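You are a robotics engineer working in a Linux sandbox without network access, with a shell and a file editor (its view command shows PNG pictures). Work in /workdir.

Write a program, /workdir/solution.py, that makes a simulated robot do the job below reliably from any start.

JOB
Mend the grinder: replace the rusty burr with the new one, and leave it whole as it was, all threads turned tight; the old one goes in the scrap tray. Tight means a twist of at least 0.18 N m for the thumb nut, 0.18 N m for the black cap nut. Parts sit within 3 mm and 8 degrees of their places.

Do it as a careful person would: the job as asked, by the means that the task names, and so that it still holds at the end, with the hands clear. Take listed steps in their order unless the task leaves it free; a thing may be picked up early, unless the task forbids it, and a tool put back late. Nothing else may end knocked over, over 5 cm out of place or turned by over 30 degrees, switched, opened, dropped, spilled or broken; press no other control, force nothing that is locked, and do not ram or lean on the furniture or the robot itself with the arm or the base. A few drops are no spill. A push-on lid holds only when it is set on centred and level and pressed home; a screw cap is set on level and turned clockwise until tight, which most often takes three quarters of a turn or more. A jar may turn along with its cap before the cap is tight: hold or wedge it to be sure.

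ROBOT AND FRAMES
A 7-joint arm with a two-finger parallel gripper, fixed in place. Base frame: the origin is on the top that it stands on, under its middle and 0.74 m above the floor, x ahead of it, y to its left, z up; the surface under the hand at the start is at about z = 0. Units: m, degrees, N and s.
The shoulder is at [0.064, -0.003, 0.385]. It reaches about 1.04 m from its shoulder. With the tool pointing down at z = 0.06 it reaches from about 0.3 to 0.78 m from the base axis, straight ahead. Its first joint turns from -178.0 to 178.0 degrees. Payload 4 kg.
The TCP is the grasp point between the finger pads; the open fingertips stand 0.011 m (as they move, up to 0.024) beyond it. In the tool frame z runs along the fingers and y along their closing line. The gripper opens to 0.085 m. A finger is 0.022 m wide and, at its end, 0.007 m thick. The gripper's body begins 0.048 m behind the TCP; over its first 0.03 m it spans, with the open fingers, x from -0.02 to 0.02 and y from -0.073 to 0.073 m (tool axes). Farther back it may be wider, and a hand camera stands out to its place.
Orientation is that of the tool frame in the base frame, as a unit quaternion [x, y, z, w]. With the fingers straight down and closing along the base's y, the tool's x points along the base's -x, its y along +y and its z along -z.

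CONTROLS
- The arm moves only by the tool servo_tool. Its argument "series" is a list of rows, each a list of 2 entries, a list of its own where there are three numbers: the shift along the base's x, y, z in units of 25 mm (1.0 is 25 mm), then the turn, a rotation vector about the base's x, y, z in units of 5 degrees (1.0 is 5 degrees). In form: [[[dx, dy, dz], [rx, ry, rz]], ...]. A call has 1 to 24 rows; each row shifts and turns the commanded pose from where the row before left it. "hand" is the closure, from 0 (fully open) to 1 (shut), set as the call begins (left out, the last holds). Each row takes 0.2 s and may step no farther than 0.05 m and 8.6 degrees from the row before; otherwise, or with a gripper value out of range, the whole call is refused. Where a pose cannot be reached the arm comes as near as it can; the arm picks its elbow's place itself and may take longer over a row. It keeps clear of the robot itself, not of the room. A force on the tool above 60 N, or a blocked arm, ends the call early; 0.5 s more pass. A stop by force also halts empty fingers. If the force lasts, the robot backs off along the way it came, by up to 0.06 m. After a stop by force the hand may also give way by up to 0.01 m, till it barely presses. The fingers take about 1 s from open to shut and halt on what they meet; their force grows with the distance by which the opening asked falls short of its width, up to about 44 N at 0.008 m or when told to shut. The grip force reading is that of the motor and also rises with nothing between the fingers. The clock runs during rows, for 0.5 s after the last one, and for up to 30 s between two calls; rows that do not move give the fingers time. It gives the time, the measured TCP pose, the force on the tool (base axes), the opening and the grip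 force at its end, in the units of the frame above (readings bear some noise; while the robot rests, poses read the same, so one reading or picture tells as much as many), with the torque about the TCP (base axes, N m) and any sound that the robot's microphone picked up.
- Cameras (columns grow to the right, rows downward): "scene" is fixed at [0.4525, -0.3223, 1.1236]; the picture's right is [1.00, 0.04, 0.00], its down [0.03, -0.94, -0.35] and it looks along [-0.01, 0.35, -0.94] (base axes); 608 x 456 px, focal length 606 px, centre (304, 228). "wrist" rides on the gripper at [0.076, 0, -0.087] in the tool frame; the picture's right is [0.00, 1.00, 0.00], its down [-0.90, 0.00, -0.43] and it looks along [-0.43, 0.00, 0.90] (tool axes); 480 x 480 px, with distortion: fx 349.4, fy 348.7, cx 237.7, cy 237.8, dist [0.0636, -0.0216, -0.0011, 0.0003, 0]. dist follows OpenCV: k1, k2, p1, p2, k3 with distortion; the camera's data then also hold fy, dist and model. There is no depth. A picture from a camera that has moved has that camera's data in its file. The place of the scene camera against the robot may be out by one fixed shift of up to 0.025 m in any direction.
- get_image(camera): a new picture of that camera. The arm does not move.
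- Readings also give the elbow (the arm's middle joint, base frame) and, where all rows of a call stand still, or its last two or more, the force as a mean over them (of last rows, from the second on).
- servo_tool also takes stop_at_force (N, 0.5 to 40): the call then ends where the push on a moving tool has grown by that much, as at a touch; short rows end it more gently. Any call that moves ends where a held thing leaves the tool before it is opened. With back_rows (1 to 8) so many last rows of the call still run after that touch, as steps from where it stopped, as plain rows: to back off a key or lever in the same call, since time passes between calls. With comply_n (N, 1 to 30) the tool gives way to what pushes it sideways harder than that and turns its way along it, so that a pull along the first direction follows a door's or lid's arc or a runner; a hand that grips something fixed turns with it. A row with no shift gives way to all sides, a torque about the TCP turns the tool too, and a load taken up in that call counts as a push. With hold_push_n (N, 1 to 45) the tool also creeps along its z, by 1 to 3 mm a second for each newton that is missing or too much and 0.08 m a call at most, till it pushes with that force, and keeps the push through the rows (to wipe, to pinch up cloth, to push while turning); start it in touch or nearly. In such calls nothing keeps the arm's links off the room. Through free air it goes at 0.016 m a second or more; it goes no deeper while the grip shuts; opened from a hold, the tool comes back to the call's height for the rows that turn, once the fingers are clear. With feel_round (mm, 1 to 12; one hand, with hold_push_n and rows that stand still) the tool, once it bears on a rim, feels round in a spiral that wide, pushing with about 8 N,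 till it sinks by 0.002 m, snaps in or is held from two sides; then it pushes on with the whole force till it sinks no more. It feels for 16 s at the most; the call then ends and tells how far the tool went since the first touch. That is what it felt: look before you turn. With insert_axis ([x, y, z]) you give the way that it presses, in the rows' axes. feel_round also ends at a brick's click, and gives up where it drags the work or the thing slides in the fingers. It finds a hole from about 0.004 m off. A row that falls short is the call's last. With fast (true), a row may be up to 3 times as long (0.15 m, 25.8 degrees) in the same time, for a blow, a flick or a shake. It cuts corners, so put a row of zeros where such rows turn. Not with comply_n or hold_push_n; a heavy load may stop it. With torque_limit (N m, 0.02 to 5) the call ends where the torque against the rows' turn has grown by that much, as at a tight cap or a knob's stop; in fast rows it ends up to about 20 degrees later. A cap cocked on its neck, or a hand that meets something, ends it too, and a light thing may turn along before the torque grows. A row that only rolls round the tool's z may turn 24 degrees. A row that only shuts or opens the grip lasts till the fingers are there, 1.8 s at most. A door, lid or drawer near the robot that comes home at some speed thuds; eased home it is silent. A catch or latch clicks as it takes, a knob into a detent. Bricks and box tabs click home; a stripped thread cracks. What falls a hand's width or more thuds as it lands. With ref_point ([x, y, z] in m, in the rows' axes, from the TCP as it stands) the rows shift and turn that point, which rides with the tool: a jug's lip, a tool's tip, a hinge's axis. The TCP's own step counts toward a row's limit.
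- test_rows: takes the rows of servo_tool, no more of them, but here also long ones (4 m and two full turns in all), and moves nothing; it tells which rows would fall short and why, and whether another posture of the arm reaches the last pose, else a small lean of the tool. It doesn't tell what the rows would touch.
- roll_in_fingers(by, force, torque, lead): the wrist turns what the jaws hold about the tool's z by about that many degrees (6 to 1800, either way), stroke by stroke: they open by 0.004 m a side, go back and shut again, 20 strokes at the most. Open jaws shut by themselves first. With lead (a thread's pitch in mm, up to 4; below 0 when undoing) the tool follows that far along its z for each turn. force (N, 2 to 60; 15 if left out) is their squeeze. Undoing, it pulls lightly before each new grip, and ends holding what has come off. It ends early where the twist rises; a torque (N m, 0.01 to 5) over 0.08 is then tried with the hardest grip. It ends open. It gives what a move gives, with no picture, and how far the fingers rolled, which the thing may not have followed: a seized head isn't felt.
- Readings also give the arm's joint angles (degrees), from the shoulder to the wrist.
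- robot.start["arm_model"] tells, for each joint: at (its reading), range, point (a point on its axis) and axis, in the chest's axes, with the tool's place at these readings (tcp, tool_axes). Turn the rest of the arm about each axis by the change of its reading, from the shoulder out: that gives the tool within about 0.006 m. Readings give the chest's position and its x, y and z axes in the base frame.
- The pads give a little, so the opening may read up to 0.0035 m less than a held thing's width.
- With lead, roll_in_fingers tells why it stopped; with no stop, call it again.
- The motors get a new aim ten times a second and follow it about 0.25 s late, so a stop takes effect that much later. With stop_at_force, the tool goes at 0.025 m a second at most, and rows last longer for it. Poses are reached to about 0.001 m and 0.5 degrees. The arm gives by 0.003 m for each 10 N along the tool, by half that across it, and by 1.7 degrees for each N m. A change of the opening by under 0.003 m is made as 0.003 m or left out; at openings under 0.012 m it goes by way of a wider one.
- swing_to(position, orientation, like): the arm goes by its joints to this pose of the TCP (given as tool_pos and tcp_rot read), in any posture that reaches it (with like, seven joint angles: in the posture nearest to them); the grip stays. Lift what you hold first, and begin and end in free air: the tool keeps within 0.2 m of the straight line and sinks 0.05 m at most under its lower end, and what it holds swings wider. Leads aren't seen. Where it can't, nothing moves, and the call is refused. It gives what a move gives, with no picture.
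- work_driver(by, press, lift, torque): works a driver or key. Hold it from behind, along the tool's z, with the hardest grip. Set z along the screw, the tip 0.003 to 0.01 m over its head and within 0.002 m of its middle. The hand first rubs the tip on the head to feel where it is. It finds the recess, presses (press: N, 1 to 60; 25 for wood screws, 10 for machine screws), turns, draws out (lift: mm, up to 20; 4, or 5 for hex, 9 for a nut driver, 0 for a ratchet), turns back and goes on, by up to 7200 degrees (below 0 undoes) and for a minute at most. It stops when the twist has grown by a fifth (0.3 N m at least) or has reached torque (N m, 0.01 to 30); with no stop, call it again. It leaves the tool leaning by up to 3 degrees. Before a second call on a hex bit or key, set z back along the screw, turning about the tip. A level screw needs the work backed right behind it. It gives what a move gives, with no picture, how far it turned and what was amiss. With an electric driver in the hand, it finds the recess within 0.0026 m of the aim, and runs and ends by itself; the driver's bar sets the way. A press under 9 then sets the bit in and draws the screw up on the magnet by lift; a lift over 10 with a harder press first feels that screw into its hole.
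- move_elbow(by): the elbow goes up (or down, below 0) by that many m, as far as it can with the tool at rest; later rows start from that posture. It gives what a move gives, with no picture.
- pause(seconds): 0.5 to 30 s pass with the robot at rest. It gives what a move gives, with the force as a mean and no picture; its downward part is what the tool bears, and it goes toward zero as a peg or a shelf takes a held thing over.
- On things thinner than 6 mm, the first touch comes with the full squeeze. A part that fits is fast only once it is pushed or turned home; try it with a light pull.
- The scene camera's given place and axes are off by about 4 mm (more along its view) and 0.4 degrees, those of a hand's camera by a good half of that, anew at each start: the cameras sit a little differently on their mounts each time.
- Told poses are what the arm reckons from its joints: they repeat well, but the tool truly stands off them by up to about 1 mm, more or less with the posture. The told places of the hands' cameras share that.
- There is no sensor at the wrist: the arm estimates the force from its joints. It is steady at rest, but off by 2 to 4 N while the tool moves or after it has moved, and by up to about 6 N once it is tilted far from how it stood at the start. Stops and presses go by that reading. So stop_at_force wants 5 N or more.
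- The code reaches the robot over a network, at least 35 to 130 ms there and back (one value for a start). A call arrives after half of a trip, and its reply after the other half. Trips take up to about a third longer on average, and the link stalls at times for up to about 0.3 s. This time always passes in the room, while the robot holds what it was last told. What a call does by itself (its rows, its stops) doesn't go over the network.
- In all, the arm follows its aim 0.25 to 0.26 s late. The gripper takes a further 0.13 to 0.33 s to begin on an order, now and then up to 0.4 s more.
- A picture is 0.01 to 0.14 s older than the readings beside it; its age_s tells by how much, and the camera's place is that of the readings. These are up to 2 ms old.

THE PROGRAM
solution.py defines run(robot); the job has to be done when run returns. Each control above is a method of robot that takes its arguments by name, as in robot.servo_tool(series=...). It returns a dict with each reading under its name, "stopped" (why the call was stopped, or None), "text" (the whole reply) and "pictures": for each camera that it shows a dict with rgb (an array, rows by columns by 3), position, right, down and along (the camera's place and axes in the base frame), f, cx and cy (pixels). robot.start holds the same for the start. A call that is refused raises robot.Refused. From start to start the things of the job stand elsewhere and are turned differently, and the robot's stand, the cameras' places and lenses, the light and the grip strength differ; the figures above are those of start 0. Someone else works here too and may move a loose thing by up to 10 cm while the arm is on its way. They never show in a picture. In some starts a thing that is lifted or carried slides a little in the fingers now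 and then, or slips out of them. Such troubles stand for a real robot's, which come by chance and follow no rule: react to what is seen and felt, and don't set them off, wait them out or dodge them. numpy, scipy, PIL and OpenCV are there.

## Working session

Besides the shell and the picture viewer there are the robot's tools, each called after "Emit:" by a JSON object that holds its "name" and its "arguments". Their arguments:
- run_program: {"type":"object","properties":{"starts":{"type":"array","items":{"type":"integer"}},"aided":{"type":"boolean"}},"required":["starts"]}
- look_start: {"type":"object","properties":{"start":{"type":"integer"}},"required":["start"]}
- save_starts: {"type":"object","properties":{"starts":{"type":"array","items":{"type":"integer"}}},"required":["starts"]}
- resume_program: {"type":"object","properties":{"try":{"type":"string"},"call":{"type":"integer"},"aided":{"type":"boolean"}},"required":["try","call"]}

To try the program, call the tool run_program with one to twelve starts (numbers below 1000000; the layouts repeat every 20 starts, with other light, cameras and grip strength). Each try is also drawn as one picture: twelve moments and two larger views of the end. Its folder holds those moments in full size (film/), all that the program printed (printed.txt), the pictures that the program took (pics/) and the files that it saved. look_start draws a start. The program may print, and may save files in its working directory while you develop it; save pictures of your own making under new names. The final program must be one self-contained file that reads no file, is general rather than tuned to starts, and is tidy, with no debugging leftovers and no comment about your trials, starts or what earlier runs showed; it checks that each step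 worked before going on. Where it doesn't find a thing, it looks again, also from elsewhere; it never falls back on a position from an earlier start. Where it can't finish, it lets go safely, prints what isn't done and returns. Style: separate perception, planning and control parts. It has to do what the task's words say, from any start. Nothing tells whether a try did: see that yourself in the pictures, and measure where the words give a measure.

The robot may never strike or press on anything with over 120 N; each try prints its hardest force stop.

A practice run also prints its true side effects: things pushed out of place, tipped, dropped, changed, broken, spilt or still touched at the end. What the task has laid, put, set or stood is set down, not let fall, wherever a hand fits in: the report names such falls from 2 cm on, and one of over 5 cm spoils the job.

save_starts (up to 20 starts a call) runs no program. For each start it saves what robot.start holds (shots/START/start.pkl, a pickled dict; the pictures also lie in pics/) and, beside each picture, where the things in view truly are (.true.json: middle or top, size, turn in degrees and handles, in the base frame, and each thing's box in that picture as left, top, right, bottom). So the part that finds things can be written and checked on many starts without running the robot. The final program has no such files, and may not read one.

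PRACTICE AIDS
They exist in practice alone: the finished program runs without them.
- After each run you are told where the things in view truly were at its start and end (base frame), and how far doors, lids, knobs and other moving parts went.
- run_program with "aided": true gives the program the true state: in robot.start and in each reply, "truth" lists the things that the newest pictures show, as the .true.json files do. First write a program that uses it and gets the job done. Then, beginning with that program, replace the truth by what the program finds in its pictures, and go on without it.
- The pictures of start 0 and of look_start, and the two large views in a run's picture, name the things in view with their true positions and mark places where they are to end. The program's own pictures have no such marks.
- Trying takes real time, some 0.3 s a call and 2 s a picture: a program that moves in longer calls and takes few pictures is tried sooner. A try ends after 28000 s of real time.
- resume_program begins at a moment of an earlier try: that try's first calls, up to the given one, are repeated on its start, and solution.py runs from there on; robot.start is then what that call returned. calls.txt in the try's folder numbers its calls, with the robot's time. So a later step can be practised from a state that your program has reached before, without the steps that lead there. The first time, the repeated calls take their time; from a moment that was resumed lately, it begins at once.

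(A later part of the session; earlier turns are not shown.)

```bash
cd /workdir; sed -n 1,150p runs/012_start9/log.txt | cut -c1-200
```

```text
   0    0.0 SURVEY
   1    1.0   . servo 2 d[0.0,0.0,-36.7] r[0.0,0.0,0.0]  -> p[456.2,14.9,419.6] h180 F[-1.0,-0.7,-0.2] Tz0.01 g85.2 J-86,142  
   2    1.0   . pic scene
   3    8.9   . swing 0 d[0.0,0.0,0.0] r[0.0,0.0,0.0]  -> p[492.4,280.0,419.9] h33 F[-0.9,0.3,0.9] Tz-0.12 g85.2 J13,5  
   4   10.4   . servo 4 d[-0.1,-0.3,-99.9] r[0.0,-0.0,-0.0]  -> p[491.6,279.8,319.9] h33 F[0.0,0.2,-0.3] Tz0.05 g85.2 J14,7  
   5   10.4   . pic wrist
   6   13.5   . servo 11 d[9.7,10.0,-79.8] r[-0.0,0.0,-60.0]  -> p[502.1,288.8,240.0] h-27 F[-0.1,-1.3,1.3] Tz0.08 g85.2 J27,-45  
   7   16.6   . servo 12 d[0.0,0.0,0.0] r[0.0,0.0,-60.0]  -> p[502.0,289.4,240.0] h-87 F[-0.4,-0.3,0.9] Tz0.03 g85.2 J42,-96  
   8   16.6   . pic wrist
   9   19.8   . servo 12 d[-0.8,-0.0,0.3] r[0.0,0.0,60.0]  -> p[501.6,289.5,240.2] h-27 F[-0.2,-0.9,0.6] Tz-0.05 g85.2 J28,-44  
  10   22.9   . servo 12 d[0.0,0.0,0.0] r[0.0,0.0,60.0]  -> p[501.5,289.2,239.9] h33 F[-0.7,0.1,0.3] Tz-0.12 g85.2 J11,6  
  11   22.9   . pic wrist
  12   26.1   . servo 12 d[-0.2,0.5,0.2] r[0.0,0.0,60.0]  -> p[501.7,289.1,239.7] h93 F[-1.4,0.6,0.6] Tz-0.06 g85.2 J-4,58  
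  13   29.2   . servo 12 d[0.0,0.0,0.0] r[0.0,0.0,60.0]  -> p[501.2,289.4,239.8] h154 F[-0.5,-0.4,-0.3] Tz-0.07 g85.2 J-19,109  
  14   29.2   . pic wrist
  14   29.2   ~ measure_grinder 0.56
  15   29.2   . pic scene
  15   29.2   FIND scrap tray
  15   29.2     ~ candidates bmill scrap 0.59 [143.0,289.0,-0.0] (0.2s)
  15   29.2     ~ candidates bmill scrap 0.60 [143.0,289.0,-0.0] (0.1s)
  15   29.2     _INSPECT scrap tray
  16   36.9       . servo 24 d[-357.8,-0.1,-70.7] r[0.0,0.0,-25.0]  -> p[143.0,288.9,169.6] h129 F[0.7,-1.3,0.1] Tz-0.02 g85.2 J-12,43  
  17   36.9       . pic wrist
  18   41.0       . servo 16 d[0.3,0.2,-0.5] r[-0.0,0.0,-110.0]  -> p[143.1,289.5,169.4] h19 F[-0.8,-0.7,0.6] Tz0.07 g85.2 J20,-34  
  19   41.0       . pic wrist
  19   41.0       ~ identify bmill scrap 0.57 at [150.0,290.0,14.0] yaw -0 tilt 1.0 ERR [-0.0,-0.2,-0.8] dyaw -0.2 truetilt None (0.5s)
  19   41.0   FIND new burr
  19   41.0     ~ candidates new burr 0.48 [97.0,425.0,22.0]; 0.20 [158.0,360.0,22.0] (0.2s)
  19   41.0     ~ candidates new burr 0.44 [81.0,417.0,0.0]; 0.21 [163.0,358.0,22.0] (0.2s)
  19   41.0     _INSPECT new burr
  20   44.8       . servo 10 d[-60.9,128.9,-42.2] r[-0.0,0.0,13.0]  -> p[82.1,418.5,127.1] h32 F[0.1,-1.8,-0.5] Tz-0.04 g85.2 J16,-36  
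  21   44.8       . pic wrist
  22   48.9       . servo 16 d[0.2,0.0,0.1] r[-0.0,-0.0,110.0]  -> p[82.2,418.7,127.3] h142 F[-0.1,-0.3,0.2] Tz0.03 g85.2 J-12,39  
  23   48.9       . pic wrist
  23   48.9       ~ identify new burr 0.49 at [87.0,414.0,18.0] yaw 26 tilt 2.6 ERR [0.1,-0.6,0.1] dyaw -1.2 truetilt 0 (2.2s)
  23   48.9   = grinder [499.7,289.5,-0.2] yaw 179.8 camerr [-0.2,1.9,-2.7] scene [6.9,8.9,-0.2] ERR [-0.3,-0.5] -0.2
  23   48.9 TAKE_OFF cap nut
  23   48.9   PICK cap nut
  25   57.9     . servo 24 d[374.6,-91.2,94.3] r[0.0,0.0,-86.0] {'hand': 0.55} -> p[456.9,326.8,221.3] h56 F[-0.8,0.1,0.0] Tz-0.01 g38.4 J6,21  
  26   59.3     . servo 4 d[43.3,-37.9,12.3] r[0.0,-0.0,-11.0] {'hand': 0.55} -> p[500.4,289.4,234.1] h45 F[0.1,-0.5,-0.3] Tz-0.03 g38.4 J10,18  
  27   59.3     . pic wrist
  27   59.3     ~ follow black cap nut 0.50 at [499.0,290.0,167.0] yaw 180 tilt 1.4 ERR [-0.5,-0.4,-0.4] dyaw 0.0 truetilt 0 (0.0s)
  29   60.8     . servo 2 d[-0.1,0.3,-10.1] r[-0.0,0.0,-0.0]  -> p[499.9,289.6,223.6] h44 F[-0.2,-0.8,0.0] Tz0.04 g38.4 J10,17  
  30   63.2     . servo 4 d[0.0,0.0,-40.0] r[0.0,0.0,0.0] {'stop_at_force': 8} -> p[500.5,289.8,183.7] h44 F[-1.2,0.2,0.9] Tz0.07 g38.4 J9,18  
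  31   63.2     . pic wrist
  31   63.2     ~ follow black cap nut 0.62 at [500.0,290.0,167.0] yaw 179 tilt 0.8 ERR [-0.2,0.1,-0.1] dyaw 0.0 truetilt 0 (0.0s)
  32   64.9     . servo 1 d[0.0,0.0,0.0] r[0.0,0.0,0.0] {'hand': 1.0} -> p[500.4,290.0,184.2] h44 F[-1.7,0.5,1.1] Tz-0.04 g26.8 J9,18  
  33   64.9     . pic wrist
  33   64.9     ~ refine black cap nut 0.53 at [500.0,290.0,167.0] yaw 178 tilt 0.6 ERR [-0.3,-0.1,-0.2] dyaw 0.0 truetilt 0 (0.0s)
  33   64.9     _UNSCREW cap nut
  34   68.9       . servo 10 d[0.0,0.0,0.0] r[-0.0,0.0,-161.0] {'hand': 0.55} -> p[500.6,290.0,183.8] h-116 F[0.3,-0.3,0.6] Tz-0.27 g37.9 J62,-110  
  35   75.1       . servo 18 d[0.0,0.0,3.8] r[1.0,-0.0,300.0] {'hand': 1.0} -> p[500.6,289.7,184.3] h-176 F[0.4,0.1,-7.4] Tz0.01 g26.8 J-61,111  
  36   81.2       . servo 16 d[0.0,0.0,-3.0] r[-1.0,0.0,-300.0] {'hand': 0.55} -> p[500.5,290.1,183.9] h-116 F[-1.1,-0.3,0.1] Tz0.12 g37.9 J65,-108  
  37   87.6       . servo 18 d[0.0,0.0,3.8] r[1.0,-0.0,300.0] {'hand': 1.0} -> p[500.3,290.0,185.9] h-176 F[0.0,1.7,-7.4] Tz0.02 g26.4 J-61,111  
  38   94.0       . servo 16 d[0.0,0.0,-3.0] r[-1.0,0.0,-300.0] {'hand': 0.55} -> p[499.9,290.1,185.3] h-116 F[-0.4,0.9,0.2] Tz0.07 g38.4 J66,-108  
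  39  100.4       . servo 18 d[0.0,0.0,3.8] r[1.0,-0.0,300.0] {'hand': 1.0} -> p[500.2,289.8,186.0] h-176 F[-0.1,0.5,-7.6] Tz0.09 g26.8 J-61,111  
  40  106.6       . servo 16 d[0.0,0.0,-3.0] r[-1.0,0.0,-300.0] {'hand': 0.55} -> p[500.4,290.2,186.1] h-116 F[-0.4,0.7,0.2] Tz0.11 g37.6 J66,-108  
  41  112.8       . servo 18 d[0.0,0.0,3.8] r[1.0,-0.0,300.0] {'hand': 1.0} -> p[500.4,289.8,187.5] h-176 F[-0.2,0.0,-7.9] Tz0.11 g26.8 J-61,111  
  42  119.3       . servo 16 d[0.0,0.0,-3.0] r[-1.0,0.0,-300.0] {'hand': 0.55} -> p[500.6,289.7,187.0] h-116 F[-0.7,-0.1,0.3] Tz0.03 g37.9 J64,-109  
  43  125.5       . servo 18 d[0.0,0.0,3.8] r[1.0,-0.0,300.0] {'hand': 1.0} -> p[500.3,289.7,187.5] h-176 F[-1.1,0.4,-8.3] Tz0.14 g26.4 J-69,107  
  44  131.6       . servo 16 d[0.0,0.0,-3.0] r[-1.0,0.0,-300.0] {'hand': 0.55} -> p[500.0,289.7,187.7] h-117 F[-0.7,0.2,0.4] Tz-0.07 g38.4 J61,-111  
  45  137.8       . servo 18 d[0.0,0.0,3.8] r[1.0,-0.0,300.0] {'hand': 1.0} -> p[499.9,289.7,188.9] h-176 F[0.0,0.9,-7.6] Tz0.08 g26.8 J-66,109  
  46  144.4       . servo 16 d[0.0,0.0,-3.0] r[-1.0,0.0,-300.0] {'hand': 0.55} -> p[500.0,290.2,188.9] h-116 F[0.0,-0.7,-0.6] Tz0.01 g37.6 J60,-111  
  47  150.7       . servo 18 d[0.0,0.0,3.8] r[1.0,-0.0,300.0] {'hand': 1.0} -> p[499.9,289.8,189.5] h-177 F[0.6,1.0,-7.7] Tz-0.04 g26.8 J-57,113  
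  48  157.1       . servo 16 d[0.0,0.0,-3.0] r[-1.0,0.0,-300.0] {'hand': 0.55} -> p[499.9,290.0,189.3] h-116 F[-0.2,-0.4,-0.2] Tz0.05 g37.9 J63,-110  
  49  163.3       . servo 18 d[0.0,0.0,3.8] r[1.0,-0.0,300.0] {'hand': 1.0} -> p[500.2,289.5,193.3] h-177 F[-1.1,-1.1,-0.8] Tz-0.09 g26.4 J-58,113  
  50  165.2       . servo 6 d[0.0,0.0,8.0] r[0.0,0.0,0.0] {'stop_at_force': 8} -> p[500.4,289.8,200.7] h-177 F[-0.9,-0.5,-1.2] Tz-0.25 g26.4 J-59,113  
  50  165.2     = held [-0.0,-0.1,28.1] crook 0.7 square True
  50  165.2   PARK
  51  165.2     . pic scene
  52  165.2     SET_DOWN
  53  166.8       . servo 2 d[0.0,0.0,7.5] r[0.0,0.0,0.0] {'stop_at_force': 20} -> p[500.2,289.8,208.6] h-177 F[-1.2,-0.9,-0.6] Tz-0.16 g26.4 J-59,114  
  54  171.5       . servo 20 d[-4.5,127.2,-141.0] r[-1.0,0.0,-140.0]  -> p[495.7,417.2,67.3] h44 F[-1.4,-0.4,0.0] Tz-0.01 g26.4 J-21,-15  
  54  171.5       CHECK_HOLD
  55  171.5         . pic wrist
  55  171.5         ~ follow black cap nut 0.67 at [495.0,417.0,51.0] yaw 177 tilt 0.4 ERR [-0.2,-0.3,0.1] dyaw 0.0 truetilt 1 (0.0s)
  55  171.5         = held [0.0,-0.2,27.0] crook 1.0 slid 1.1
  56  172.8       . servo 2 d[0.2,0.5,0.0] r[-0.0,0.0,-0.0]  -> p[496.3,417.2,68.4] h44 F[-1.1,-0.4,0.3] Tz0.07 g26.4 J-21,-15  
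  57  174.9       . servo 3 d[0.0,0.0,-32.1] r[0.0,0.0,0.0] {'stop_at_force': 8} -> p[495.8,417.3,35.5] h44 F[-0.5,-0.6,-0.2] Tz0.16 g26.4 J-20,-15  
  58  178.1       . servo 23 d[0.0,0.0,-22.0] r[0.0,0.0,0.0] {'stop_at_force': 6} -> p[496.5,417.8,27.7] h44 F[-0.2,0.0,1.5] Tz-0.09 g26.4 J-20,-15 STOP stopped in row 13: the force on the tool change
  58  178.1       LET_GO
  59  179.3         . servo 1 d[0.0,0.0,0.0] r[0.0,0.0,0.0] {'hand': 0.55} -> p[496.4,417.7,27.6] h44 F[0.0,0.1,0.4] Tz-0.09 g38.4 J-20,-15  
  60  181.2         . servo 6 d[0.7,0.5,50.0] r[0.0,0.0,0.0]  -> p[496.4,418.2,78.0] h44 F[-0.5,-0.9,-0.4] Tz-0.06 g38.4 J-21,-14  
  61  181.2         . pic wrist
  61  181.2         ~ track black cap nut 0.60 at [496.0,417.0,11.0] yaw 172 tilt 0.3 ERR [-0.3,-0.0,0.1] dyaw 0.0 truetilt 0 (0.0s)
  61  181.2 TAKE_OFF crank
  61  181.2   PICK crank
  63  182.7     . servo 2 d[0.0,0.0,1.6] r[0.0,0.0,0.0]  -> p[496.4,417.8,78.5] h44 F[-0.6,-0.5,-0.2] Tz-0.14 g38.4 J-21,-14  
  64  185.1     . servo 9 d[3.9,-128.3,140.7] r[1.0,-1.0,46.0] {'hand': 0.53} -> p[500.3,289.7,219.8] h90 F[-1.5,0.7,-0.7] Tz-0.17 g38.4 J-36,34  
  65  185.1     . pic wrist
  65  185.1     ~ follow grinder crank 0.57 at [499.0,246.0,169.0] yaw 180 tilt 0.7 ERR [-0.6,-0.5,0.7] dyaw -0.3 truetilt 0 (0.0s)
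  67  186.6     . servo 2 d[0.0,0.3,-9.7] r[-0.0,0.0,-0.0]  -> p[500.0,290.3,209.9] h90 F[-0.9,0.4,-0.1] Tz0.14 g38.4 J-36,34  
  68  189.0     . servo 4 d[0.0,0.0,-40.0] r[0.0,0.0,0.0] {'stop_at_force': 8} -> p[500.1,289.9,169.7] h90 F[-0.6,0.0,0.1] Tz0.12 g38.4 J-35,31  
  69  189.0     . pic wrist
  69  189.0     ~ follow grinder crank 0.64 at [499.0,246.0,169.0] yaw 180 tilt 0.9 ERR [-0.9,-0.1,1.3] dyaw -0.0 truetilt 0 (0.0s)
  70  190.9     . servo 1 d[0.0,0.0,0.0] r[0.0,0.0,0.0] {'hand': 1.0} -> p[500.2,289.9,170.1] h90 F[-0.5,0.0,0.3] Tz0.12 g24.0 J-35,31  
  71  190.9     . pic wrist
  71  190.9     ~ refine grinder crank 0.62 at [499.0,245.0,168.0] yaw 180 tilt 2.0 ERR [-1.1,-1.2,-0.5] dyaw 0.6 truetilt 0 (0.0s)
  71  190.9     = held [-1.7,0.0,27.9] crook 1.9 square True
  71  190.9   PARK
  72  190.9     . pic scene
  73  190.9     SET_DOWN
  74  194.0       . servo 3 d[0.0,0.0,39.2] r[0.0,0.0,0.0] {'stop_at_force': 20} -> p[500.6,290.1,209.1] h90 F[-0.2,-0.6,-0.7] Tz-0.14 g24.0 J-36,33  
  75  197.2       . servo 13 d[4.2,-138.9,-141.2] r[2.0,-1.0,-84.0]  -> p[504.5,150.7,67.8] h5 F[-1.1,0.0,-0.5] Tz0.17 g24.0 J-8,-26  
  75  197.2       CHECK_HOLD
  76  197.2         . pic wrist
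  76  197.2         ~ follow grinder crank 0.36 at [459.0,147.0,64.0] yaw 96 tilt 0.6 ERR [-2.0,-0.1,-0.4] dyaw 0.5 truetilt 3 (1.2s)
  76  197.2         = held [-1.8,-0.2,27.5] crook 1.9 slid 0.3
  77  199.7       . servo 2 d[-0.1,0.2,0.0] r[0.0,0.0,-0.0]  -> p[504.5,150.8,67.7] h5 F[-1.0,0.4,-0.5] Tz0.03 g24.0 J-9,-26  
  78  201.8       . servo 3 d[0.0,0.0,-32.0] r[0.0,0.0,0.0] {'stop_at_force': 8} -> p[504.3,151.2,35.9] h5 F[-0.8,-0.3,0.7] Tz0.03 g24.0 J-8,-26  
  79  205.3       . servo 23 d[0.0,0.0,-22.0] r[0.0,0.0,0.0] {'stop_at_force': 6} -> p[504.9,151.2,26.5] h5 F[0.1,-1.0,2.3] Tz0.06 g24.0 J-8,-26 STOP stopped in row 14: the force on the tool changed b
  79  205.3       LET_GO
  80  206.5         . servo 1 d[0.0,0.0,0.0] r[0.0,0.0,0.0] {'hand': 0.53} -> p[504.1,151.0,26.3] h5 F[-0.8,-0.8,0.8] Tz0.17 g40.0 J-7,-26  
  81  208.3         . servo 6 d[-1.3,-1.0,50.0] r[0.0,0.0,0.0]  -> p[503.2,150.3,76.0] h5 F[-0.5,-0.9,0.4] Tz-0.09 g40.0 J-9,-25  
  82  208.3         . pic wrist
  82  208.3         ~ track grinder crank 0.59 at [460.0,147.0,24.0] yaw 95 tilt 0.8 ERR [-1.3,0.1,0.2] dyaw -0.2 truetilt 0 (0.0s)
  82  208.3 TAKE_OFF collar
  82  208.3   PICK collar
  84  209.9     . servo 2 d[0.0,0.0,1.3] r[0.0,0.0,0.0]  -> p[502.9,150.1,77.1] h5 F[-0.7,-0.7,0.0] Tz-0.04 g40.0 J-9,-25  
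  85  212.9     . servo 10 d[-2.6,139.6,129.1] r[-1.0,1.0,10.0] {'hand': 0.41} -> p[500.6,289.8,206.5] h15 F[-0.3,-0.6,-0.4] Tz-0.03 g49.9 J-14,-27  
  86  212.9     . pic wrist
  86  212.9     ~ follow black collar 0.51 at [500.0,290.0,137.0] yaw -180 tilt 0.7 ERR [-0.3,-0.5,0.3] dyaw 0.0 truetilt 0 (0.0s)
  88  214.8     . servo 4 d[-0.1,0.4,-9.8] r[-0.0,0.0,15.0]  -> p[499.9,289.9,196.7] h31 F[0.0,-0.3,-0.4] Tz0.03 g49.9 J-17,-14  
  89  217.2     . servo 4 d[0.0,0.0,-40.0] r[0.0,0.0,0.0] {'stop_at_force': 8} -> p[500.0,289.8,156.6] h30 F[-0.1,-0.4,0.9] Tz0.21 g49.9 J-16,-15  
  90  217.2     . pic wrist
  90  217.2     ~ follow black collar 0.54 at [500.0,290.0,137.0] yaw -178 tilt 0.5 ERR [-0.3,-0.3,0.4] dyaw 0.0 truetilt 0 (0.0s)
  91  218.9     . servo 1 d[0.0,0.0,0.0] r[0.0,0.0,0.0] {'hand': 1.0} -> p[500.2,289.9,157.1] h30 F[-0.1,-0.4,1.2] Tz0.19 g32.9 J-16,-15  
  92  218.9     . pic wrist
  92  218.9     ~ refine black collar 0.45 at [499.0,289.0,137.0] yaw -180 tilt 0.4 ERR [-0.7,-0.6,-0.2] dyaw 0.0 truetilt 0 (0.0s)
  92  218.9     = held [-0.3,-0.1,26.8] crook 0.6 square True
  92  218.9   PARK
  93  218.9     . pic scene
  94  218.9     SET_DOWN
  95  222.4       . servo 4 d[0.0,0.0,51.0] r[0.0,0.0,0.0] {'stop_at_force': 20} -> p[500.3,290.0,207.8] h30 F[-0.6,-0.5,-0.6] Tz-0.15 g32.9 J-19,-15  
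  96  225.1       . servo 10 d[-76.3,127.8,-140.9] r[-0.0,0.0,18.0]  -> p[424.2,418.5,66.6] h49 F[-0.5,-1.4,0.3] Tz-0.06 g32.9 J-18,-16  
  96  225.1       CHECK_HOLD
  97  225.1         . pic wrist
  97  225.1         ~ follow black collar 0.55 at [423.0,418.0,46.0] yaw -161 tilt 0.4 ERR [-0.7,-0.3,-0.7] dyaw 0.0 truetilt 0 (0.0s)
  97  225.1         = held [-0.2,-0.2,26.9] crook 0.4 slid 0.2
  98  226.3       . servo 2 d[-0.5,-0.6,0.0] r[0.0,-0.0,0.0]  -> p[423.2,417.3,66.8] h49 F[0.5,-0.9,0.0] Tz0.02 g32.9 J-18,-17  
  99  228.4       . servo 3 d[0.0,0.0,-31.3] r[0.0,0.0,0.0] {'stop_at_force': 8} -> p[423.2,417.4,35.2] h49 F[0.2,0.2,0.6] Tz0.22 g32.9 J-16,-17  
 100  231.7       . servo 23 d[0.0,0.0,-22.0] r[0.0,0.0,0.0] {'stop_at_force': 6} -> p[423.2,417.5,26.9] h49 F[0.0,-0.1,0.8] Tz0.07 g32.9 J-16,-17 STOP stopped in row 13: the force on the tool changed
 100  231.7       LET_GO
 101  232.9         . servo 1 d[0.0,0.0,0.0] r[0.0,0.0,0.0] {'hand': 0.41} -> p[423.2,417.5,26.8] h49 F[0.2,-0.1,0.7] Tz0.08 g49.6 J-16,-17  
 102  234.7         . servo 6 d[-0.0,0.3,50.0] r[0.0,0.0,0.0]  -> p[423.3,417.8,77.4] h49 F[-0.7,-0.5,0.2] Tz-0.12 g49.6 J-18,-16  
 103  234.7         . pic wrist
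 103  234.7         ~ track black collar 0.61 at [423.0,417.0,7.0] yaw -161 tilt 0.5 ERR [-0.2,-0.6,0.0] dyaw 0.0 truetilt 0 (0.0s)
 103  234.7 TAKE_OFF left thumb nut
 103  234.7   PICK left thumb nut
 105  239.0     . servo 13 d[161.8,-128.3,83.0] r[0.0,-0.0,-4.0] {'hand': 0.55} -> p[585.0,289.7,159.4] h45 F[0.3,0.0,0.9] Tz0.07 g37.6 J-20,4  
```

```bash
cd /workdir; n=$(grep -n "SCRAP rusty" runs/012_start9/log.txt | head -1 | cut -d: -f1); sed -n "$n,+150p" runs/012_start9/log.txt | cut -c1-210 | grep -v "\. pic"
```

```text
 199  515.3 SCRAP rusty burr
 199  515.3   PICK rusty burr
 201  519.8     . servo 15 d[186.4,-145.3,92.1] r[0.0,0.0,0.0] {'hand': 0.53} -> p[500.5,289.6,214.8] h45 F[-1.3,0.2,0.0] Tz0.0 g39.6 J-18,-0  
 202  522.4     . servo 4 d[0.0,0.0,-44.3] r[0.0,0.0,0.0] {'stop_at_force': 10} -> p[500.3,289.8,169.8] h45 F[-0.6,0.5,1.5] Tz0.15 g39.6 J-17,-1  
 203  522.4     ~ follow rusty burr 0.43 at [500.0,290.0,90.0] yaw 180 tilt 1.6 ERR [0.0,-0.0,2.5] dyaw -0.2 truetilt 0 (0.0s)
 205  523.9     . servo 2 d[0.1,0.3,-9.6] r[0.0,0.0,0.0]  -> p[500.2,289.6,160.7] h45 F[-0.3,1.0,0.5] Tz0.09 g39.6 J-17,-1  
 206  526.3     . servo 4 d[0.0,0.0,-40.0] r[0.0,0.0,0.0] {'stop_at_force': 8} -> p[500.6,289.6,120.3] h45 F[-0.1,-0.3,1.8] Tz0.0 g39.6 J-16,-2  
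 207  526.3     ~ follow rusty burr 0.39 at [500.0,290.0,90.0] yaw 179 tilt 1.2 ERR [0.2,0.3,1.6] dyaw -1.2 truetilt 0 (0.8s)
 208  528.8     . servo 1 d[0.0,0.0,0.0] r[0.0,0.0,0.0] {'hand': 1.0} -> p[500.5,289.8,120.5] h45 F[-0.6,0.1,2.1] Tz0.01 g24.8 J-16,-2  
 209  528.8     ~ refine rusty burr 0.46 at [499.0,290.0,88.0] yaw 180 tilt 1.2 ERR [-0.5,-0.5,-0.1] dyaw -0.4 truetilt 0 (0.0s)
 209  528.8     = held [-0.8,-0.0,50.3] crook 1.1 square True
 210  534.4   . servo 7 d[0.0,0.0,111.2] r[0.0,0.0,0.0] {'stop_at_force': 20} -> p[500.7,289.6,231.6] h45 F[-1.0,-0.9,-2.4] Tz-0.01 g24.8 J-18,1  
 211  539.8   . servo 24 d[-350.0,0.0,-71.5] r[0.0,-0.0,28.0]  -> p[150.4,289.5,161.0] h73 F[0.0,-0.1,-1.2] Tz0.06 g24.8 J-21,-25  
 212  539.8   ~ track bmill scrap 0.55 at [150.0,290.0,15.0] yaw -0 tilt 1.5 ERR [0.0,-0.3,-0.1] dyaw -0.2 truetilt None (0.0s)
 213  539.8   SET_DOWN
 214  541.8     . servo 5 d[0.2,0.1,-66.4] r[1.0,-0.0,0.0]  -> p[150.9,289.5,94.8] h73 F[-0.3,-0.4,-0.4] Tz0.0 g24.8 J-7,-31  
 214  541.8     CHECK_HOLD
 215  541.8       ~ follow rusty burr 0.61 at [150.0,290.0,63.0] yaw -152 tilt 0.3 ERR [-0.6,-0.1,-0.0] dyaw -0.4 truetilt 1 (0.0s)
 215  541.8       = held [-0.2,-0.0,49.8] crook 0.7 slid 0.7
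 216  543.1     . servo 2 d[-0.2,0.2,0.0] r[0.0,-0.0,-0.0]  -> p[151.1,289.7,94.9] h73 F[-0.6,-0.4,-0.5] Tz0.01 g24.8 J-7,-31  
 217  545.2     . servo 3 d[0.0,0.0,-32.8] r[0.0,0.0,0.0] {'stop_at_force': 8} -> p[150.9,289.9,62.3] h73 F[0.3,0.0,-1.4] Tz0.11 g24.8 J-0,-32  
 218  548.2     . servo 23 d[0.0,0.0,-22.0] r[0.0,0.0,0.0] {'stop_at_force': 6} -> p[150.8,290.6,54.4] h73 F[0.4,0.2,-1.7] Tz0.07 g24.8 J1,-32 STOP stopped in row 11: the force on the tool changed by as much as
 218  548.2     LET_GO
 219  549.4       . servo 1 d[0.0,0.0,0.0] r[0.0,0.0,0.0] {'hand': 0.53} -> p[150.7,290.2,54.5] h73 F[0.8,0.5,-0.2] Tz-0.02 g40.4 J1,-32  
 220  551.4       . servo 7 d[-0.1,-1.0,50.0] r[0.0,0.0,0.0]  -> p[150.5,288.7,104.3] h73 F[0.3,-0.3,-0.2] Tz-0.07 g40.4 J-8,-30  
 221  551.4       ~ track rusty burr 0.65 at [150.0,291.0,22.0] yaw -152 tilt 0.6 ERR [-0.7,-0.1,0.3] dyaw -0.2 truetilt 0 (0.0s)
 222  553.1   . servo 4 d[0.2,1.2,56.0] r[-1.0,0.0,-0.0]  -> p[151.0,290.1,160.6] h73 F[0.2,0.6,0.3] Tz-0.08 g40.4 J-21,-25  
 223  553.1   ~ track bmill scrap 0.57 at [150.0,290.0,15.0] yaw -0 tilt 1.3 ERR [0.0,-0.2,-0.1] dyaw -0.3 truetilt None (0.0s)
 223  553.1 FIT new burr
 223  553.1   PICK new burr
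 225  556.3     . servo 10 d[-63.4,124.8,-60.2] r[-0.0,0.0,13.0] {'hand': 0.53} -> p[87.2,414.4,99.3] h86 F[-0.4,-0.3,1.4] Tz0.09 g40.4 J-19,-27  
 226  556.3     ~ track new burr 0.52 at [87.0,414.0,18.0] yaw 26 tilt 2.4 ERR [-0.5,-0.9,0.1] dyaw -0.7 truetilt 0 (0.0s)
 228  557.8     . servo 2 d[-0.5,-0.2,-9.5] r[0.0,-0.0,0.0]  -> p[87.0,413.7,90.5] h86 F[0.2,-0.3,1.4] Tz0.02 g40.4 J-18,-28  
 229  560.2     . servo 4 d[0.0,0.0,-40.0] r[0.0,0.0,0.0] {'stop_at_force': 8} -> p[87.0,414.4,50.2] h86 F[0.6,0.4,1.1] Tz0.18 g40.4 J-14,-29  
 230  560.2     ~ track new burr 0.47 at [86.0,414.0,18.0] yaw 27 tilt 2.6 ERR [-1.1,-1.0,0.2] dyaw 0.0 truetilt 0 (0.0s)
 231  561.9     . servo 1 d[0.0,0.0,0.0] r[0.0,0.0,0.0] {'hand': 1.0} -> p[87.0,414.6,50.5] h86 F[0.5,0.4,1.3] Tz0.16 g24.8 J-14,-30  
 232  561.9     ~ refine new burr 0.55 at [86.0,414.0,18.0] yaw 27 tilt 3.3 ERR [-1.1,-1.4,0.1] dyaw -0.0 truetilt 0 (0.0s)
 232  561.9     = held [-1.9,-0.5,50.2] crook 3.5 square True
 232  561.9   LINE_UP new burr
 234  564.8     . servo 4 d[0.0,0.0,41.0] r[0.0,0.0,0.0] {'stop_at_force': 20} -> p[87.2,414.4,91.9] h86 F[0.6,-0.6,-2.0] Tz-0.04 g24.8 J-18,-27  
 235  570.2     . servo 24 d[383.4,-99.5,128.7] r[3.0,-1.0,-25.0]  -> p[470.6,315.1,221.0] h61 F[-1.2,0.3,-1.6] Tz-0.08 g24.4 J-25,9  
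 236  571.4     . servo 3 d[29.6,-26.4,11.0] r[0.0,-0.0,-2.0]  -> p[499.7,289.2,231.8] h59 F[-0.3,-0.7,-1.3] Tz-0.03 g24.4 J-24,12  
 236  571.4     CHECK_HOLD
 237  571.4       ~ follow new burr 0.55 at [500.0,290.0,198.0] yaw -0 tilt 0.9 ERR [-1.3,-1.2,0.5] dyaw -0.4 truetilt 3 (0.0s)
 237  571.4       = held [-2.1,-0.3,51.9] crook 4.4 slid 1.7
 238  572.9     . servo 3 d[-0.2,-0.8,-8.8] r[1.0,-0.0,0.0] {'stop_at_force': 8} -> p[500.3,288.2,223.0] h59 F[-0.2,-0.5,-1.1] Tz0.16 g24.4 J-24,12  
 240  574.1     . servo 2 d[-0.9,-0.3,-0.1] r[0.0,-0.0,0.0] {'stop_at_force': 8} -> p[499.5,288.1,223.0] h59 F[0.4,-0.5,-1.8] Tz0.15 g24.4 J-25,12  
 242  575.3     . servo 2 d[-0.1,0.3,-0.2] r[-0.0,0.0,-0.0] {'stop_at_force': 8} -> p[498.9,288.7,222.1] h59 F[0.2,-0.8,-2.0] Tz-0.12 g24.4 J-24,12  
 244  576.6     . servo 2 d[0.8,-0.4,0.7] r[-0.0,0.0,0.0] {'stop_at_force': 8} -> p[499.3,287.5,223.5] h59 F[0.5,-0.3,-1.1] Tz-0.11 g24.4 J-25,12  
 245  576.6   SLIDE_ON new burr
 246  580.4     . servo 24 d[0.0,0.0,-35.7] r[0.0,0.0,0.0] {'stop_at_force': 6} -> p[499.2,287.8,205.9] h59 F[-0.4,-0.3,-1.6] Tz0.11 g24.4 J-24,12 STOP stopped in row 15: the force on the tool changed by as muc
 247  589.1     . servo 2 d[0.0,0.0,0.0] r[0.0,0.0,0.0] {'hold_push_n': 8, 'feel_round': 3} -> p[500.0,289.2,125.8] h59 F[-0.3,-0.5,-1.9] Tz0.07 g24.4 J-20,10  
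 248  590.8     . servo 7 d[0.0,0.0,-7.9] r[0.0,0.0,0.0] {'stop_at_force': 6} -> p[500.0,289.1,123.5] h59 F[-0.6,-0.3,-1.8] Tz-0.01 g24.4 J-20,10 STOP stopped in row 5: the force on the tool changed by as much 
 248  590.8   LET_GO
 249  592.3     . servo 1 d[0.0,0.0,0.0] r[0.0,0.0,0.0] {'hand': 0.53} -> p[500.1,289.1,123.6] h59 F[-0.7,-0.3,-0.1] Tz0.02 g40.0 J-20,10  
 250  594.1     . servo 6 d[-1.3,-2.4,49.9] r[0.0,0.0,0.0]  -> p[498.3,286.7,173.1] h59 F[-0.7,0.0,-0.2] Tz-0.16 g40.0 J-22,11  
 251  594.1     ~ follow new burr 0.56 at [500.0,290.0,91.0] yaw -178 tilt 3.4 ERR [0.2,0.3,3.5] dyaw 0.5 truetilt 0 (0.0s)
 251  594.1 PRINT Trouble while trying to fit the new burr: it is not in its seat.
 251  594.1 RECOVER
 252  595.4   . servo 1 d[0.0,0.0,0.0] r[0.0,0.0,0.0] {'hand': 0.47} -> p[498.2,286.7,172.7] h59 F[-0.7,-0.2,-0.1] Tz-0.15 g44.9 J-22,11  
 253  598.0   . pause 0 d[0.0,0.0,0.0] r[0.0,0.0,0.0] {'seconds': 2} -> p[498.2,286.7,172.8] h59 F[-0.9,-0.1,-0.1] Tz-0.15 g44.9 J-22,11  
 253  598.0 FIT new burr
 253  598.0   PICK new burr
 255  599.5     . servo 3 d[0.0,0.0,30.1] r[0.0,0.0,0.0]  -> p[498.3,287.1,203.2] h59 F[-0.8,0.4,-0.1] Tz-0.12 g44.9 J-23,12  
 256  601.4     . servo 4 d[2.0,2.7,0.2] r[-3.0,2.0,-13.0] {'hand': 0.53} -> p[500.3,289.7,202.3] h46 F[-1.0,0.1,0.7] Tz-0.01 g40.0 J-19,1  
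 257  603.4     . servo 3 d[0.0,0.0,-29.9] r[0.0,0.0,0.0] {'stop_at_force': 10} -> p[500.6,289.7,173.0] h46 F[-0.5,0.0,1.4] Tz0.12 g40.0 J-18,0  
 258  603.4     ~ follow new burr 0.56 at [501.0,290.0,92.0] yaw -179 tilt 3.5 ERR [0.5,0.4,3.9] dyaw -0.1 truetilt 0 (0.0s)
 260  604.9     . servo 2 d[-0.0,0.2,-8.9] r[0.0,-0.0,-0.0]  -> p[500.6,289.6,164.3] h46 F[0.1,-0.7,1.8] Tz-0.05 g40.0 J-18,-0  
 261  607.3     . servo 4 d[0.0,0.0,-40.0] r[0.0,0.0,0.0] {'stop_at_force': 8} -> p[500.8,290.1,124.0] h46 F[-0.2,0.1,1.2] Tz-0.04 g40.0 J-16,-1  
 262  607.3     ~ follow new burr 0.55 at [501.0,291.0,92.0] yaw -179 tilt 4.4 ERR [0.7,0.6,4.0] dyaw 0.1 truetilt 0 (0.0s)
 263  609.1     . servo 1 d[0.0,0.0,0.0] r[0.0,0.0,0.0] {'hand': 1.0} -> p[500.5,290.3,124.1] h46 F[-0.6,0.6,0.8] Tz-0.12 g24.8 J-16,-1  
 264  609.1     ~ refine new burr 0.58 at [501.0,291.0,92.0] yaw 179 tilt 3.8 ERR [0.9,0.8,3.8] dyaw -0.7 truetilt 0 (0.0s)
 264  609.1     = held [0.1,0.1,49.8] crook 3.6 square True
 264  609.1   LINE_UP new burr
 266  614.7     . servo 7 d[0.0,0.0,107.7] r[0.0,0.0,0.0] {'stop_at_force': 20} -> p[500.1,290.2,232.7] h46 F[-1.3,-0.4,-2.5] Tz-0.24 g24.8 J-19,1  
 267  616.5     . servo 6 d[-2.4,-2.9,-0.9] r[3.0,-2.0,1.0]  -> p[497.9,286.9,231.5] h46 F[-0.3,0.5,-1.2] Tz-0.22 g24.8 J-20,2  
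 267  616.5     CHECK_HOLD
 268  616.5       ~ follow new burr 0.56 at [500.0,290.0,200.0] yaw 180 tilt 2.2 ERR [0.6,0.6,3.6] dyaw -0.1 truetilt 4 (0.0s)
 268  616.5       = held [1.5,-0.1,50.1] crook 1.5 slid 0.9
 269  618.2     . servo 4 d[1.7,1.8,-10.6] r[-3.0,2.0,-0.0] {'stop_at_force': 8} -> p[499.9,288.9,221.0] h46 F[-0.3,-0.8,-1.3] Tz0.0 g24.8 J-19,2  
 271  619.4     . servo 2 d[-0.5,-0.1,0.1] r[-0.0,-0.0,-0.0] {'stop_at_force': 8} -> p[499.9,289.0,221.5] h46 F[-0.5,-0.9,-1.3] Tz-0.01 g24.8 J-19,2  
 273  620.6     . servo 2 d[-0.4,-0.4,-0.4] r[0.0,-0.0,0.0] {'stop_at_force': 8} -> p[499.2,288.5,220.2] h46 F[-0.3,-0.8,-1.8] Tz0.04 g24.8 J-19,2  
 274  620.6   SLIDE_ON new burr
 275  626.3     . servo 24 d[0.0,0.0,-35.7] r[0.0,0.0,0.0] {'stop_at_force': 6} -> p[499.1,289.0,186.0] h46 F[2.6,1.3,1.0] Tz0.09 g24.8 J-18,1  
 276  631.7     . servo 24 d[0.0,0.0,-35.7] r[0.0,0.0,0.0] {'stop_at_force': 6} -> p[499.4,289.3,148.8] h46 F[1.2,1.8,0.3] Tz0.04 g24.8 J-17,-0  
 277  636.4     . servo 23 d[0.0,0.0,-32.8] r[0.0,0.0,0.0] {'stop_at_force': 6} -> p[499.5,289.3,124.1] h46 F[1.4,1.2,-1.3] Tz0.09 g24.8 J-16,-1 STOP stopped in row 20: the force on the tool changed by as much 
 278  653.6     . servo 2 d[0.0,0.0,0.0] r[0.0,0.0,0.0] {'hold_push_n': 8, 'feel_round': 3} -> p[500.2,289.2,123.6] h46 F[2.5,8.6,6.1] Tz0.13 g24.8 J-15,-1  
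 279  655.0     . servo 7 d[0.0,0.0,-7.6] r[0.0,0.0,0.0] {'stop_at_force': 6} -> p[499.9,289.2,123.6] h47 F[-0.4,0.4,1.3] Tz0.0 g24.8 J-16,0 STOP stopped in row 4: the force on the tool changed by as much as wa
 280  658.2     . servo 13 d[0.0,0.0,0.0] r[0.0,-0.0,-0.0] {'hold_push_n': 6} -> p[500.0,289.4,123.6] h47 F[1.8,0.9,2.4] Tz0.04 g24.8 J-15,0  
 281  659.5     . servo 7 d[0.0,0.0,-7.6] r[0.0,0.0,0.0] {'stop_at_force': 6} -> p[499.7,289.5,123.7] h47 F[0.3,0.5,-1.2] Tz0.0 g24.8 J-15,0 STOP stopped in row 3: the force on the tool changed by as much as wa
 282  667.0     . servo 2 d[0.0,0.0,0.0] r[0.0,0.0,0.0] {'hold_push_n': 8, 'feel_round': 3} -> p[499.9,290.3,123.4] h47 F[-1.3,0.0,1.6] Tz0.0 g24.8 J-15,0 STOP stopped in row 2: it sank and bears again, or is h
 283  668.5     . servo 6 d[0.0,0.0,-7.4] r[0.0,0.0,0.0] {'stop_at_force': 6} -> p[499.8,290.1,123.4] h47 F[-0.2,0.5,-1.9] Tz-0.07 g24.8 J-15,0 STOP stopped in row 4: the force on the tool changed by as much as
 284  671.7     . servo 13 d[0.0,0.0,0.0] r[0.0,0.0,0.0] {'hold_push_n': 6} -> p[500.4,290.5,123.6] h47 F[-1.3,-1.0,4.7] Tz-0.02 g24.8 J-15,1  
 285  673.2     . servo 7 d[0.0,0.0,-7.6] r[0.0,0.0,0.0] {'stop_at_force': 6} -> p[500.2,290.4,123.6] h47 F[-0.6,-0.2,0.7] Tz-0.05 g24.8 J-15,1 STOP stopped in row 4: the force on the tool changed by as much as
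 286  683.6     . servo 2 d[0.0,0.0,0.0] r[0.0,0.0,0.0] {'hold_push_n': 8, 'feel_round': 3} -> p[499.2,289.7,123.3] h47 F[0.4,0.1,-1.1] Tz-0.01 g24.8 J-14,-0 STOP stopped in row 2: it sank and bears again, or i
 287  688.4     . servo 6 d[0.0,0.0,96.9] r[0.0,0.0,0.0] {'stop_at_force': 20} -> p[499.2,289.6,220.1] h47 F[-0.2,-0.9,-0.5] Tz-0.1 g24.8 J-17,2  
 287  688.4 PRINT Trouble while trying to fit the new burr: it does not go down to its seat.
 287  688.4 RECOVER
 287  688.4 FIT new burr
 287  688.4   PICK new burr
 287  688.4     = held [1.5,-0.1,50.1] crook 1.5 square True
 287  688.4   LINE_UP new burr
 289  689.9     . servo 2 d[0.0,0.0,11.0] r[0.0,0.0,0.0] {'stop_at_force': 20} -> p[499.3,289.6,231.6] h47 F[-0.8,-1.4,-1.0] Tz-0.16 g24.8 J-17,3  
 290  691.1     . servo 3 d[-0.6,-2.0,-0.3] r[1.0,-0.0,-0.0]  -> p[498.6,287.4,231.4] h46 F[-0.6,-1.3,-1.0] Tz-0.09 g24.8 J-18,3  
 290  691.1     CHECK_HOLD
 291  691.1       ~ follow new burr 0.54 at [500.0,289.0,200.0] yaw 180 tilt 0.3 ERR [0.8,1.0,3.7] dyaw 0.7 truetilt 1 (0.0s)
 291  691.1       = held [1.5,-0.1,49.5] crook 1.5 slid 0.6
 292  692.8     . servo 4 d[0.8,1.6,-10.8] r[-1.0,1.0,0.0] {'stop_at_force': 8} -> p[499.8,288.6,219.8] h47 F[-1.4,0.0,-1.0] Tz0.02 g24.8 J-17,3  
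 293  692.8   SLIDE_ON new burr
 294  698.4     . servo 24 d[0.0,0.0,-35.8] r[0.0,0.0,0.0] {'stop_at_force': 6} -> p[499.8,289.2,184.2] h47 F[-0.2,-0.7,1.1] Tz0.21 g24.8 J-16,2  
 295  703.9     . servo 24 d[0.0,0.0,-35.8] r[0.0,0.0,0.0] {'stop_at_force': 6} -> p[499.8,289.4,147.9] h47 F[0.1,0.2,0.2] Tz0.08 g24.8 J-15,1  
 296  708.6     . servo 23 d[0.0,0.0,-32.8] r[0.0,0.0,0.0] {'stop_at_force': 6} -> p[499.8,289.4,123.4] h47 F[-0.7,0.3,0.4] Tz0.2 g24.8 J-14,1 STOP stopped in row 21: the force on the tool changed by as much as
 297  720.9     . servo 2 d[0.0,0.0,0.0] r[0.0,0.0,0.0] {'hold_push_n': 8, 'feel_round': 3} -> p[499.6,289.2,123.0] h47 F[0.2,0.2,-2.1] Tz0.09 g24.8 J-14,2 STOP stopped in row 2: it sank and bears again, or is 
 298  722.3     . servo 7 d[0.0,0.0,-7.5] r[0.0,0.0,0.0] {'stop_at_force': 6} -> p[499.6,289.2,123.1] h47 F[-0.3,0.1,-2.2] Tz0.1 g24.8 J-14,2 STOP stopped in row 4: the force on the tool changed by as much as w
 299  725.5     . servo 13 d[0.0,0.0,0.0] r[-0.0,0.0,-0.0] {'hold_push_n': 6} -> p[499.7,289.2,123.0] h47 F[-0.6,-0.4,4.2] Tz0.07 g24.8 J-14,2  
 300  726.9     . servo 7 d[0.0,0.0,-7.5] r[0.0,0.0,0.0] {'stop_at_force': 6} -> p[499.6,289.2,123.0] h47 F[-0.4,-0.2,2.0] Tz0.05 g24.8 J-14,2 STOP stopped in row 4: the force on the tool changed by as much as 
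 301  734.4     . servo 2 d[0.0,0.0,0.0] r[0.0,0.0,0.0] {'hold_push_n': 8, 'feel_round': 3} -> p[499.8,290.5,123.1] h47 F[-0.8,-0.3,1.7] Tz0.04 g24.8 J-14,2 STOP stopped in row 2: it sank and bears again, or is
 302  735.9     . servo 7 d[0.0,0.0,-7.6] r[0.0,0.0,0.0] {'stop_at_force': 6} -> p[499.8,290.4,123.1] h47 F[-0.6,-0.1,-0.5] Tz0.05 g24.8 J-14,2 STOP stopped in row 4: the force on the tool changed by as much as
 303  739.1     . servo 13 d[0.0,0.0,0.0] r[-0.0,0.0,0.0] {'hold_push_n': 6} -> p[500.0,290.5,123.0] h48 F[-1.0,-1.4,4.2] Tz-0.04 g24.8 J-14,2  
 304  740.6     . servo 7 d[0.0,0.0,-7.5] r[0.0,0.0,0.0] {'stop_at_force': 6} -> p[499.8,290.5,123.0] h47 F[-0.9,-1.0,2.2] Tz-0.02 g24.8 J-14,2 STOP stopped in row 4: the force on the tool changed by as much as
 305  752.0     . servo 2 d[0.0,0.0,0.0] r[0.0,0.0,0.0] {'hold_push_n': 8, 'feel_round': 3} -> p[499.6,289.0,122.5] h48 F[-1.4,-0.7,2.0] Tz0.08 g24.8 J-14,3 STOP stopped in row 2: it sank and bears again, or is
 306  756.8     . servo 6 d[0.0,0.0,97.3] r[0.0,0.0,0.0] {'stop_at_force': 20} -> p[499.6,289.0,220.0] h48 F[-0.4,0.1,-0.7] Tz-0.1 g24.8 J-17,5  
 306  756.8 PRINT Trouble while trying to fit the new burr: it does not go down to its seat.
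 306  756.8 RECOVER
 306  756.8 FIT new burr
 306  756.8   PICK new burr
```

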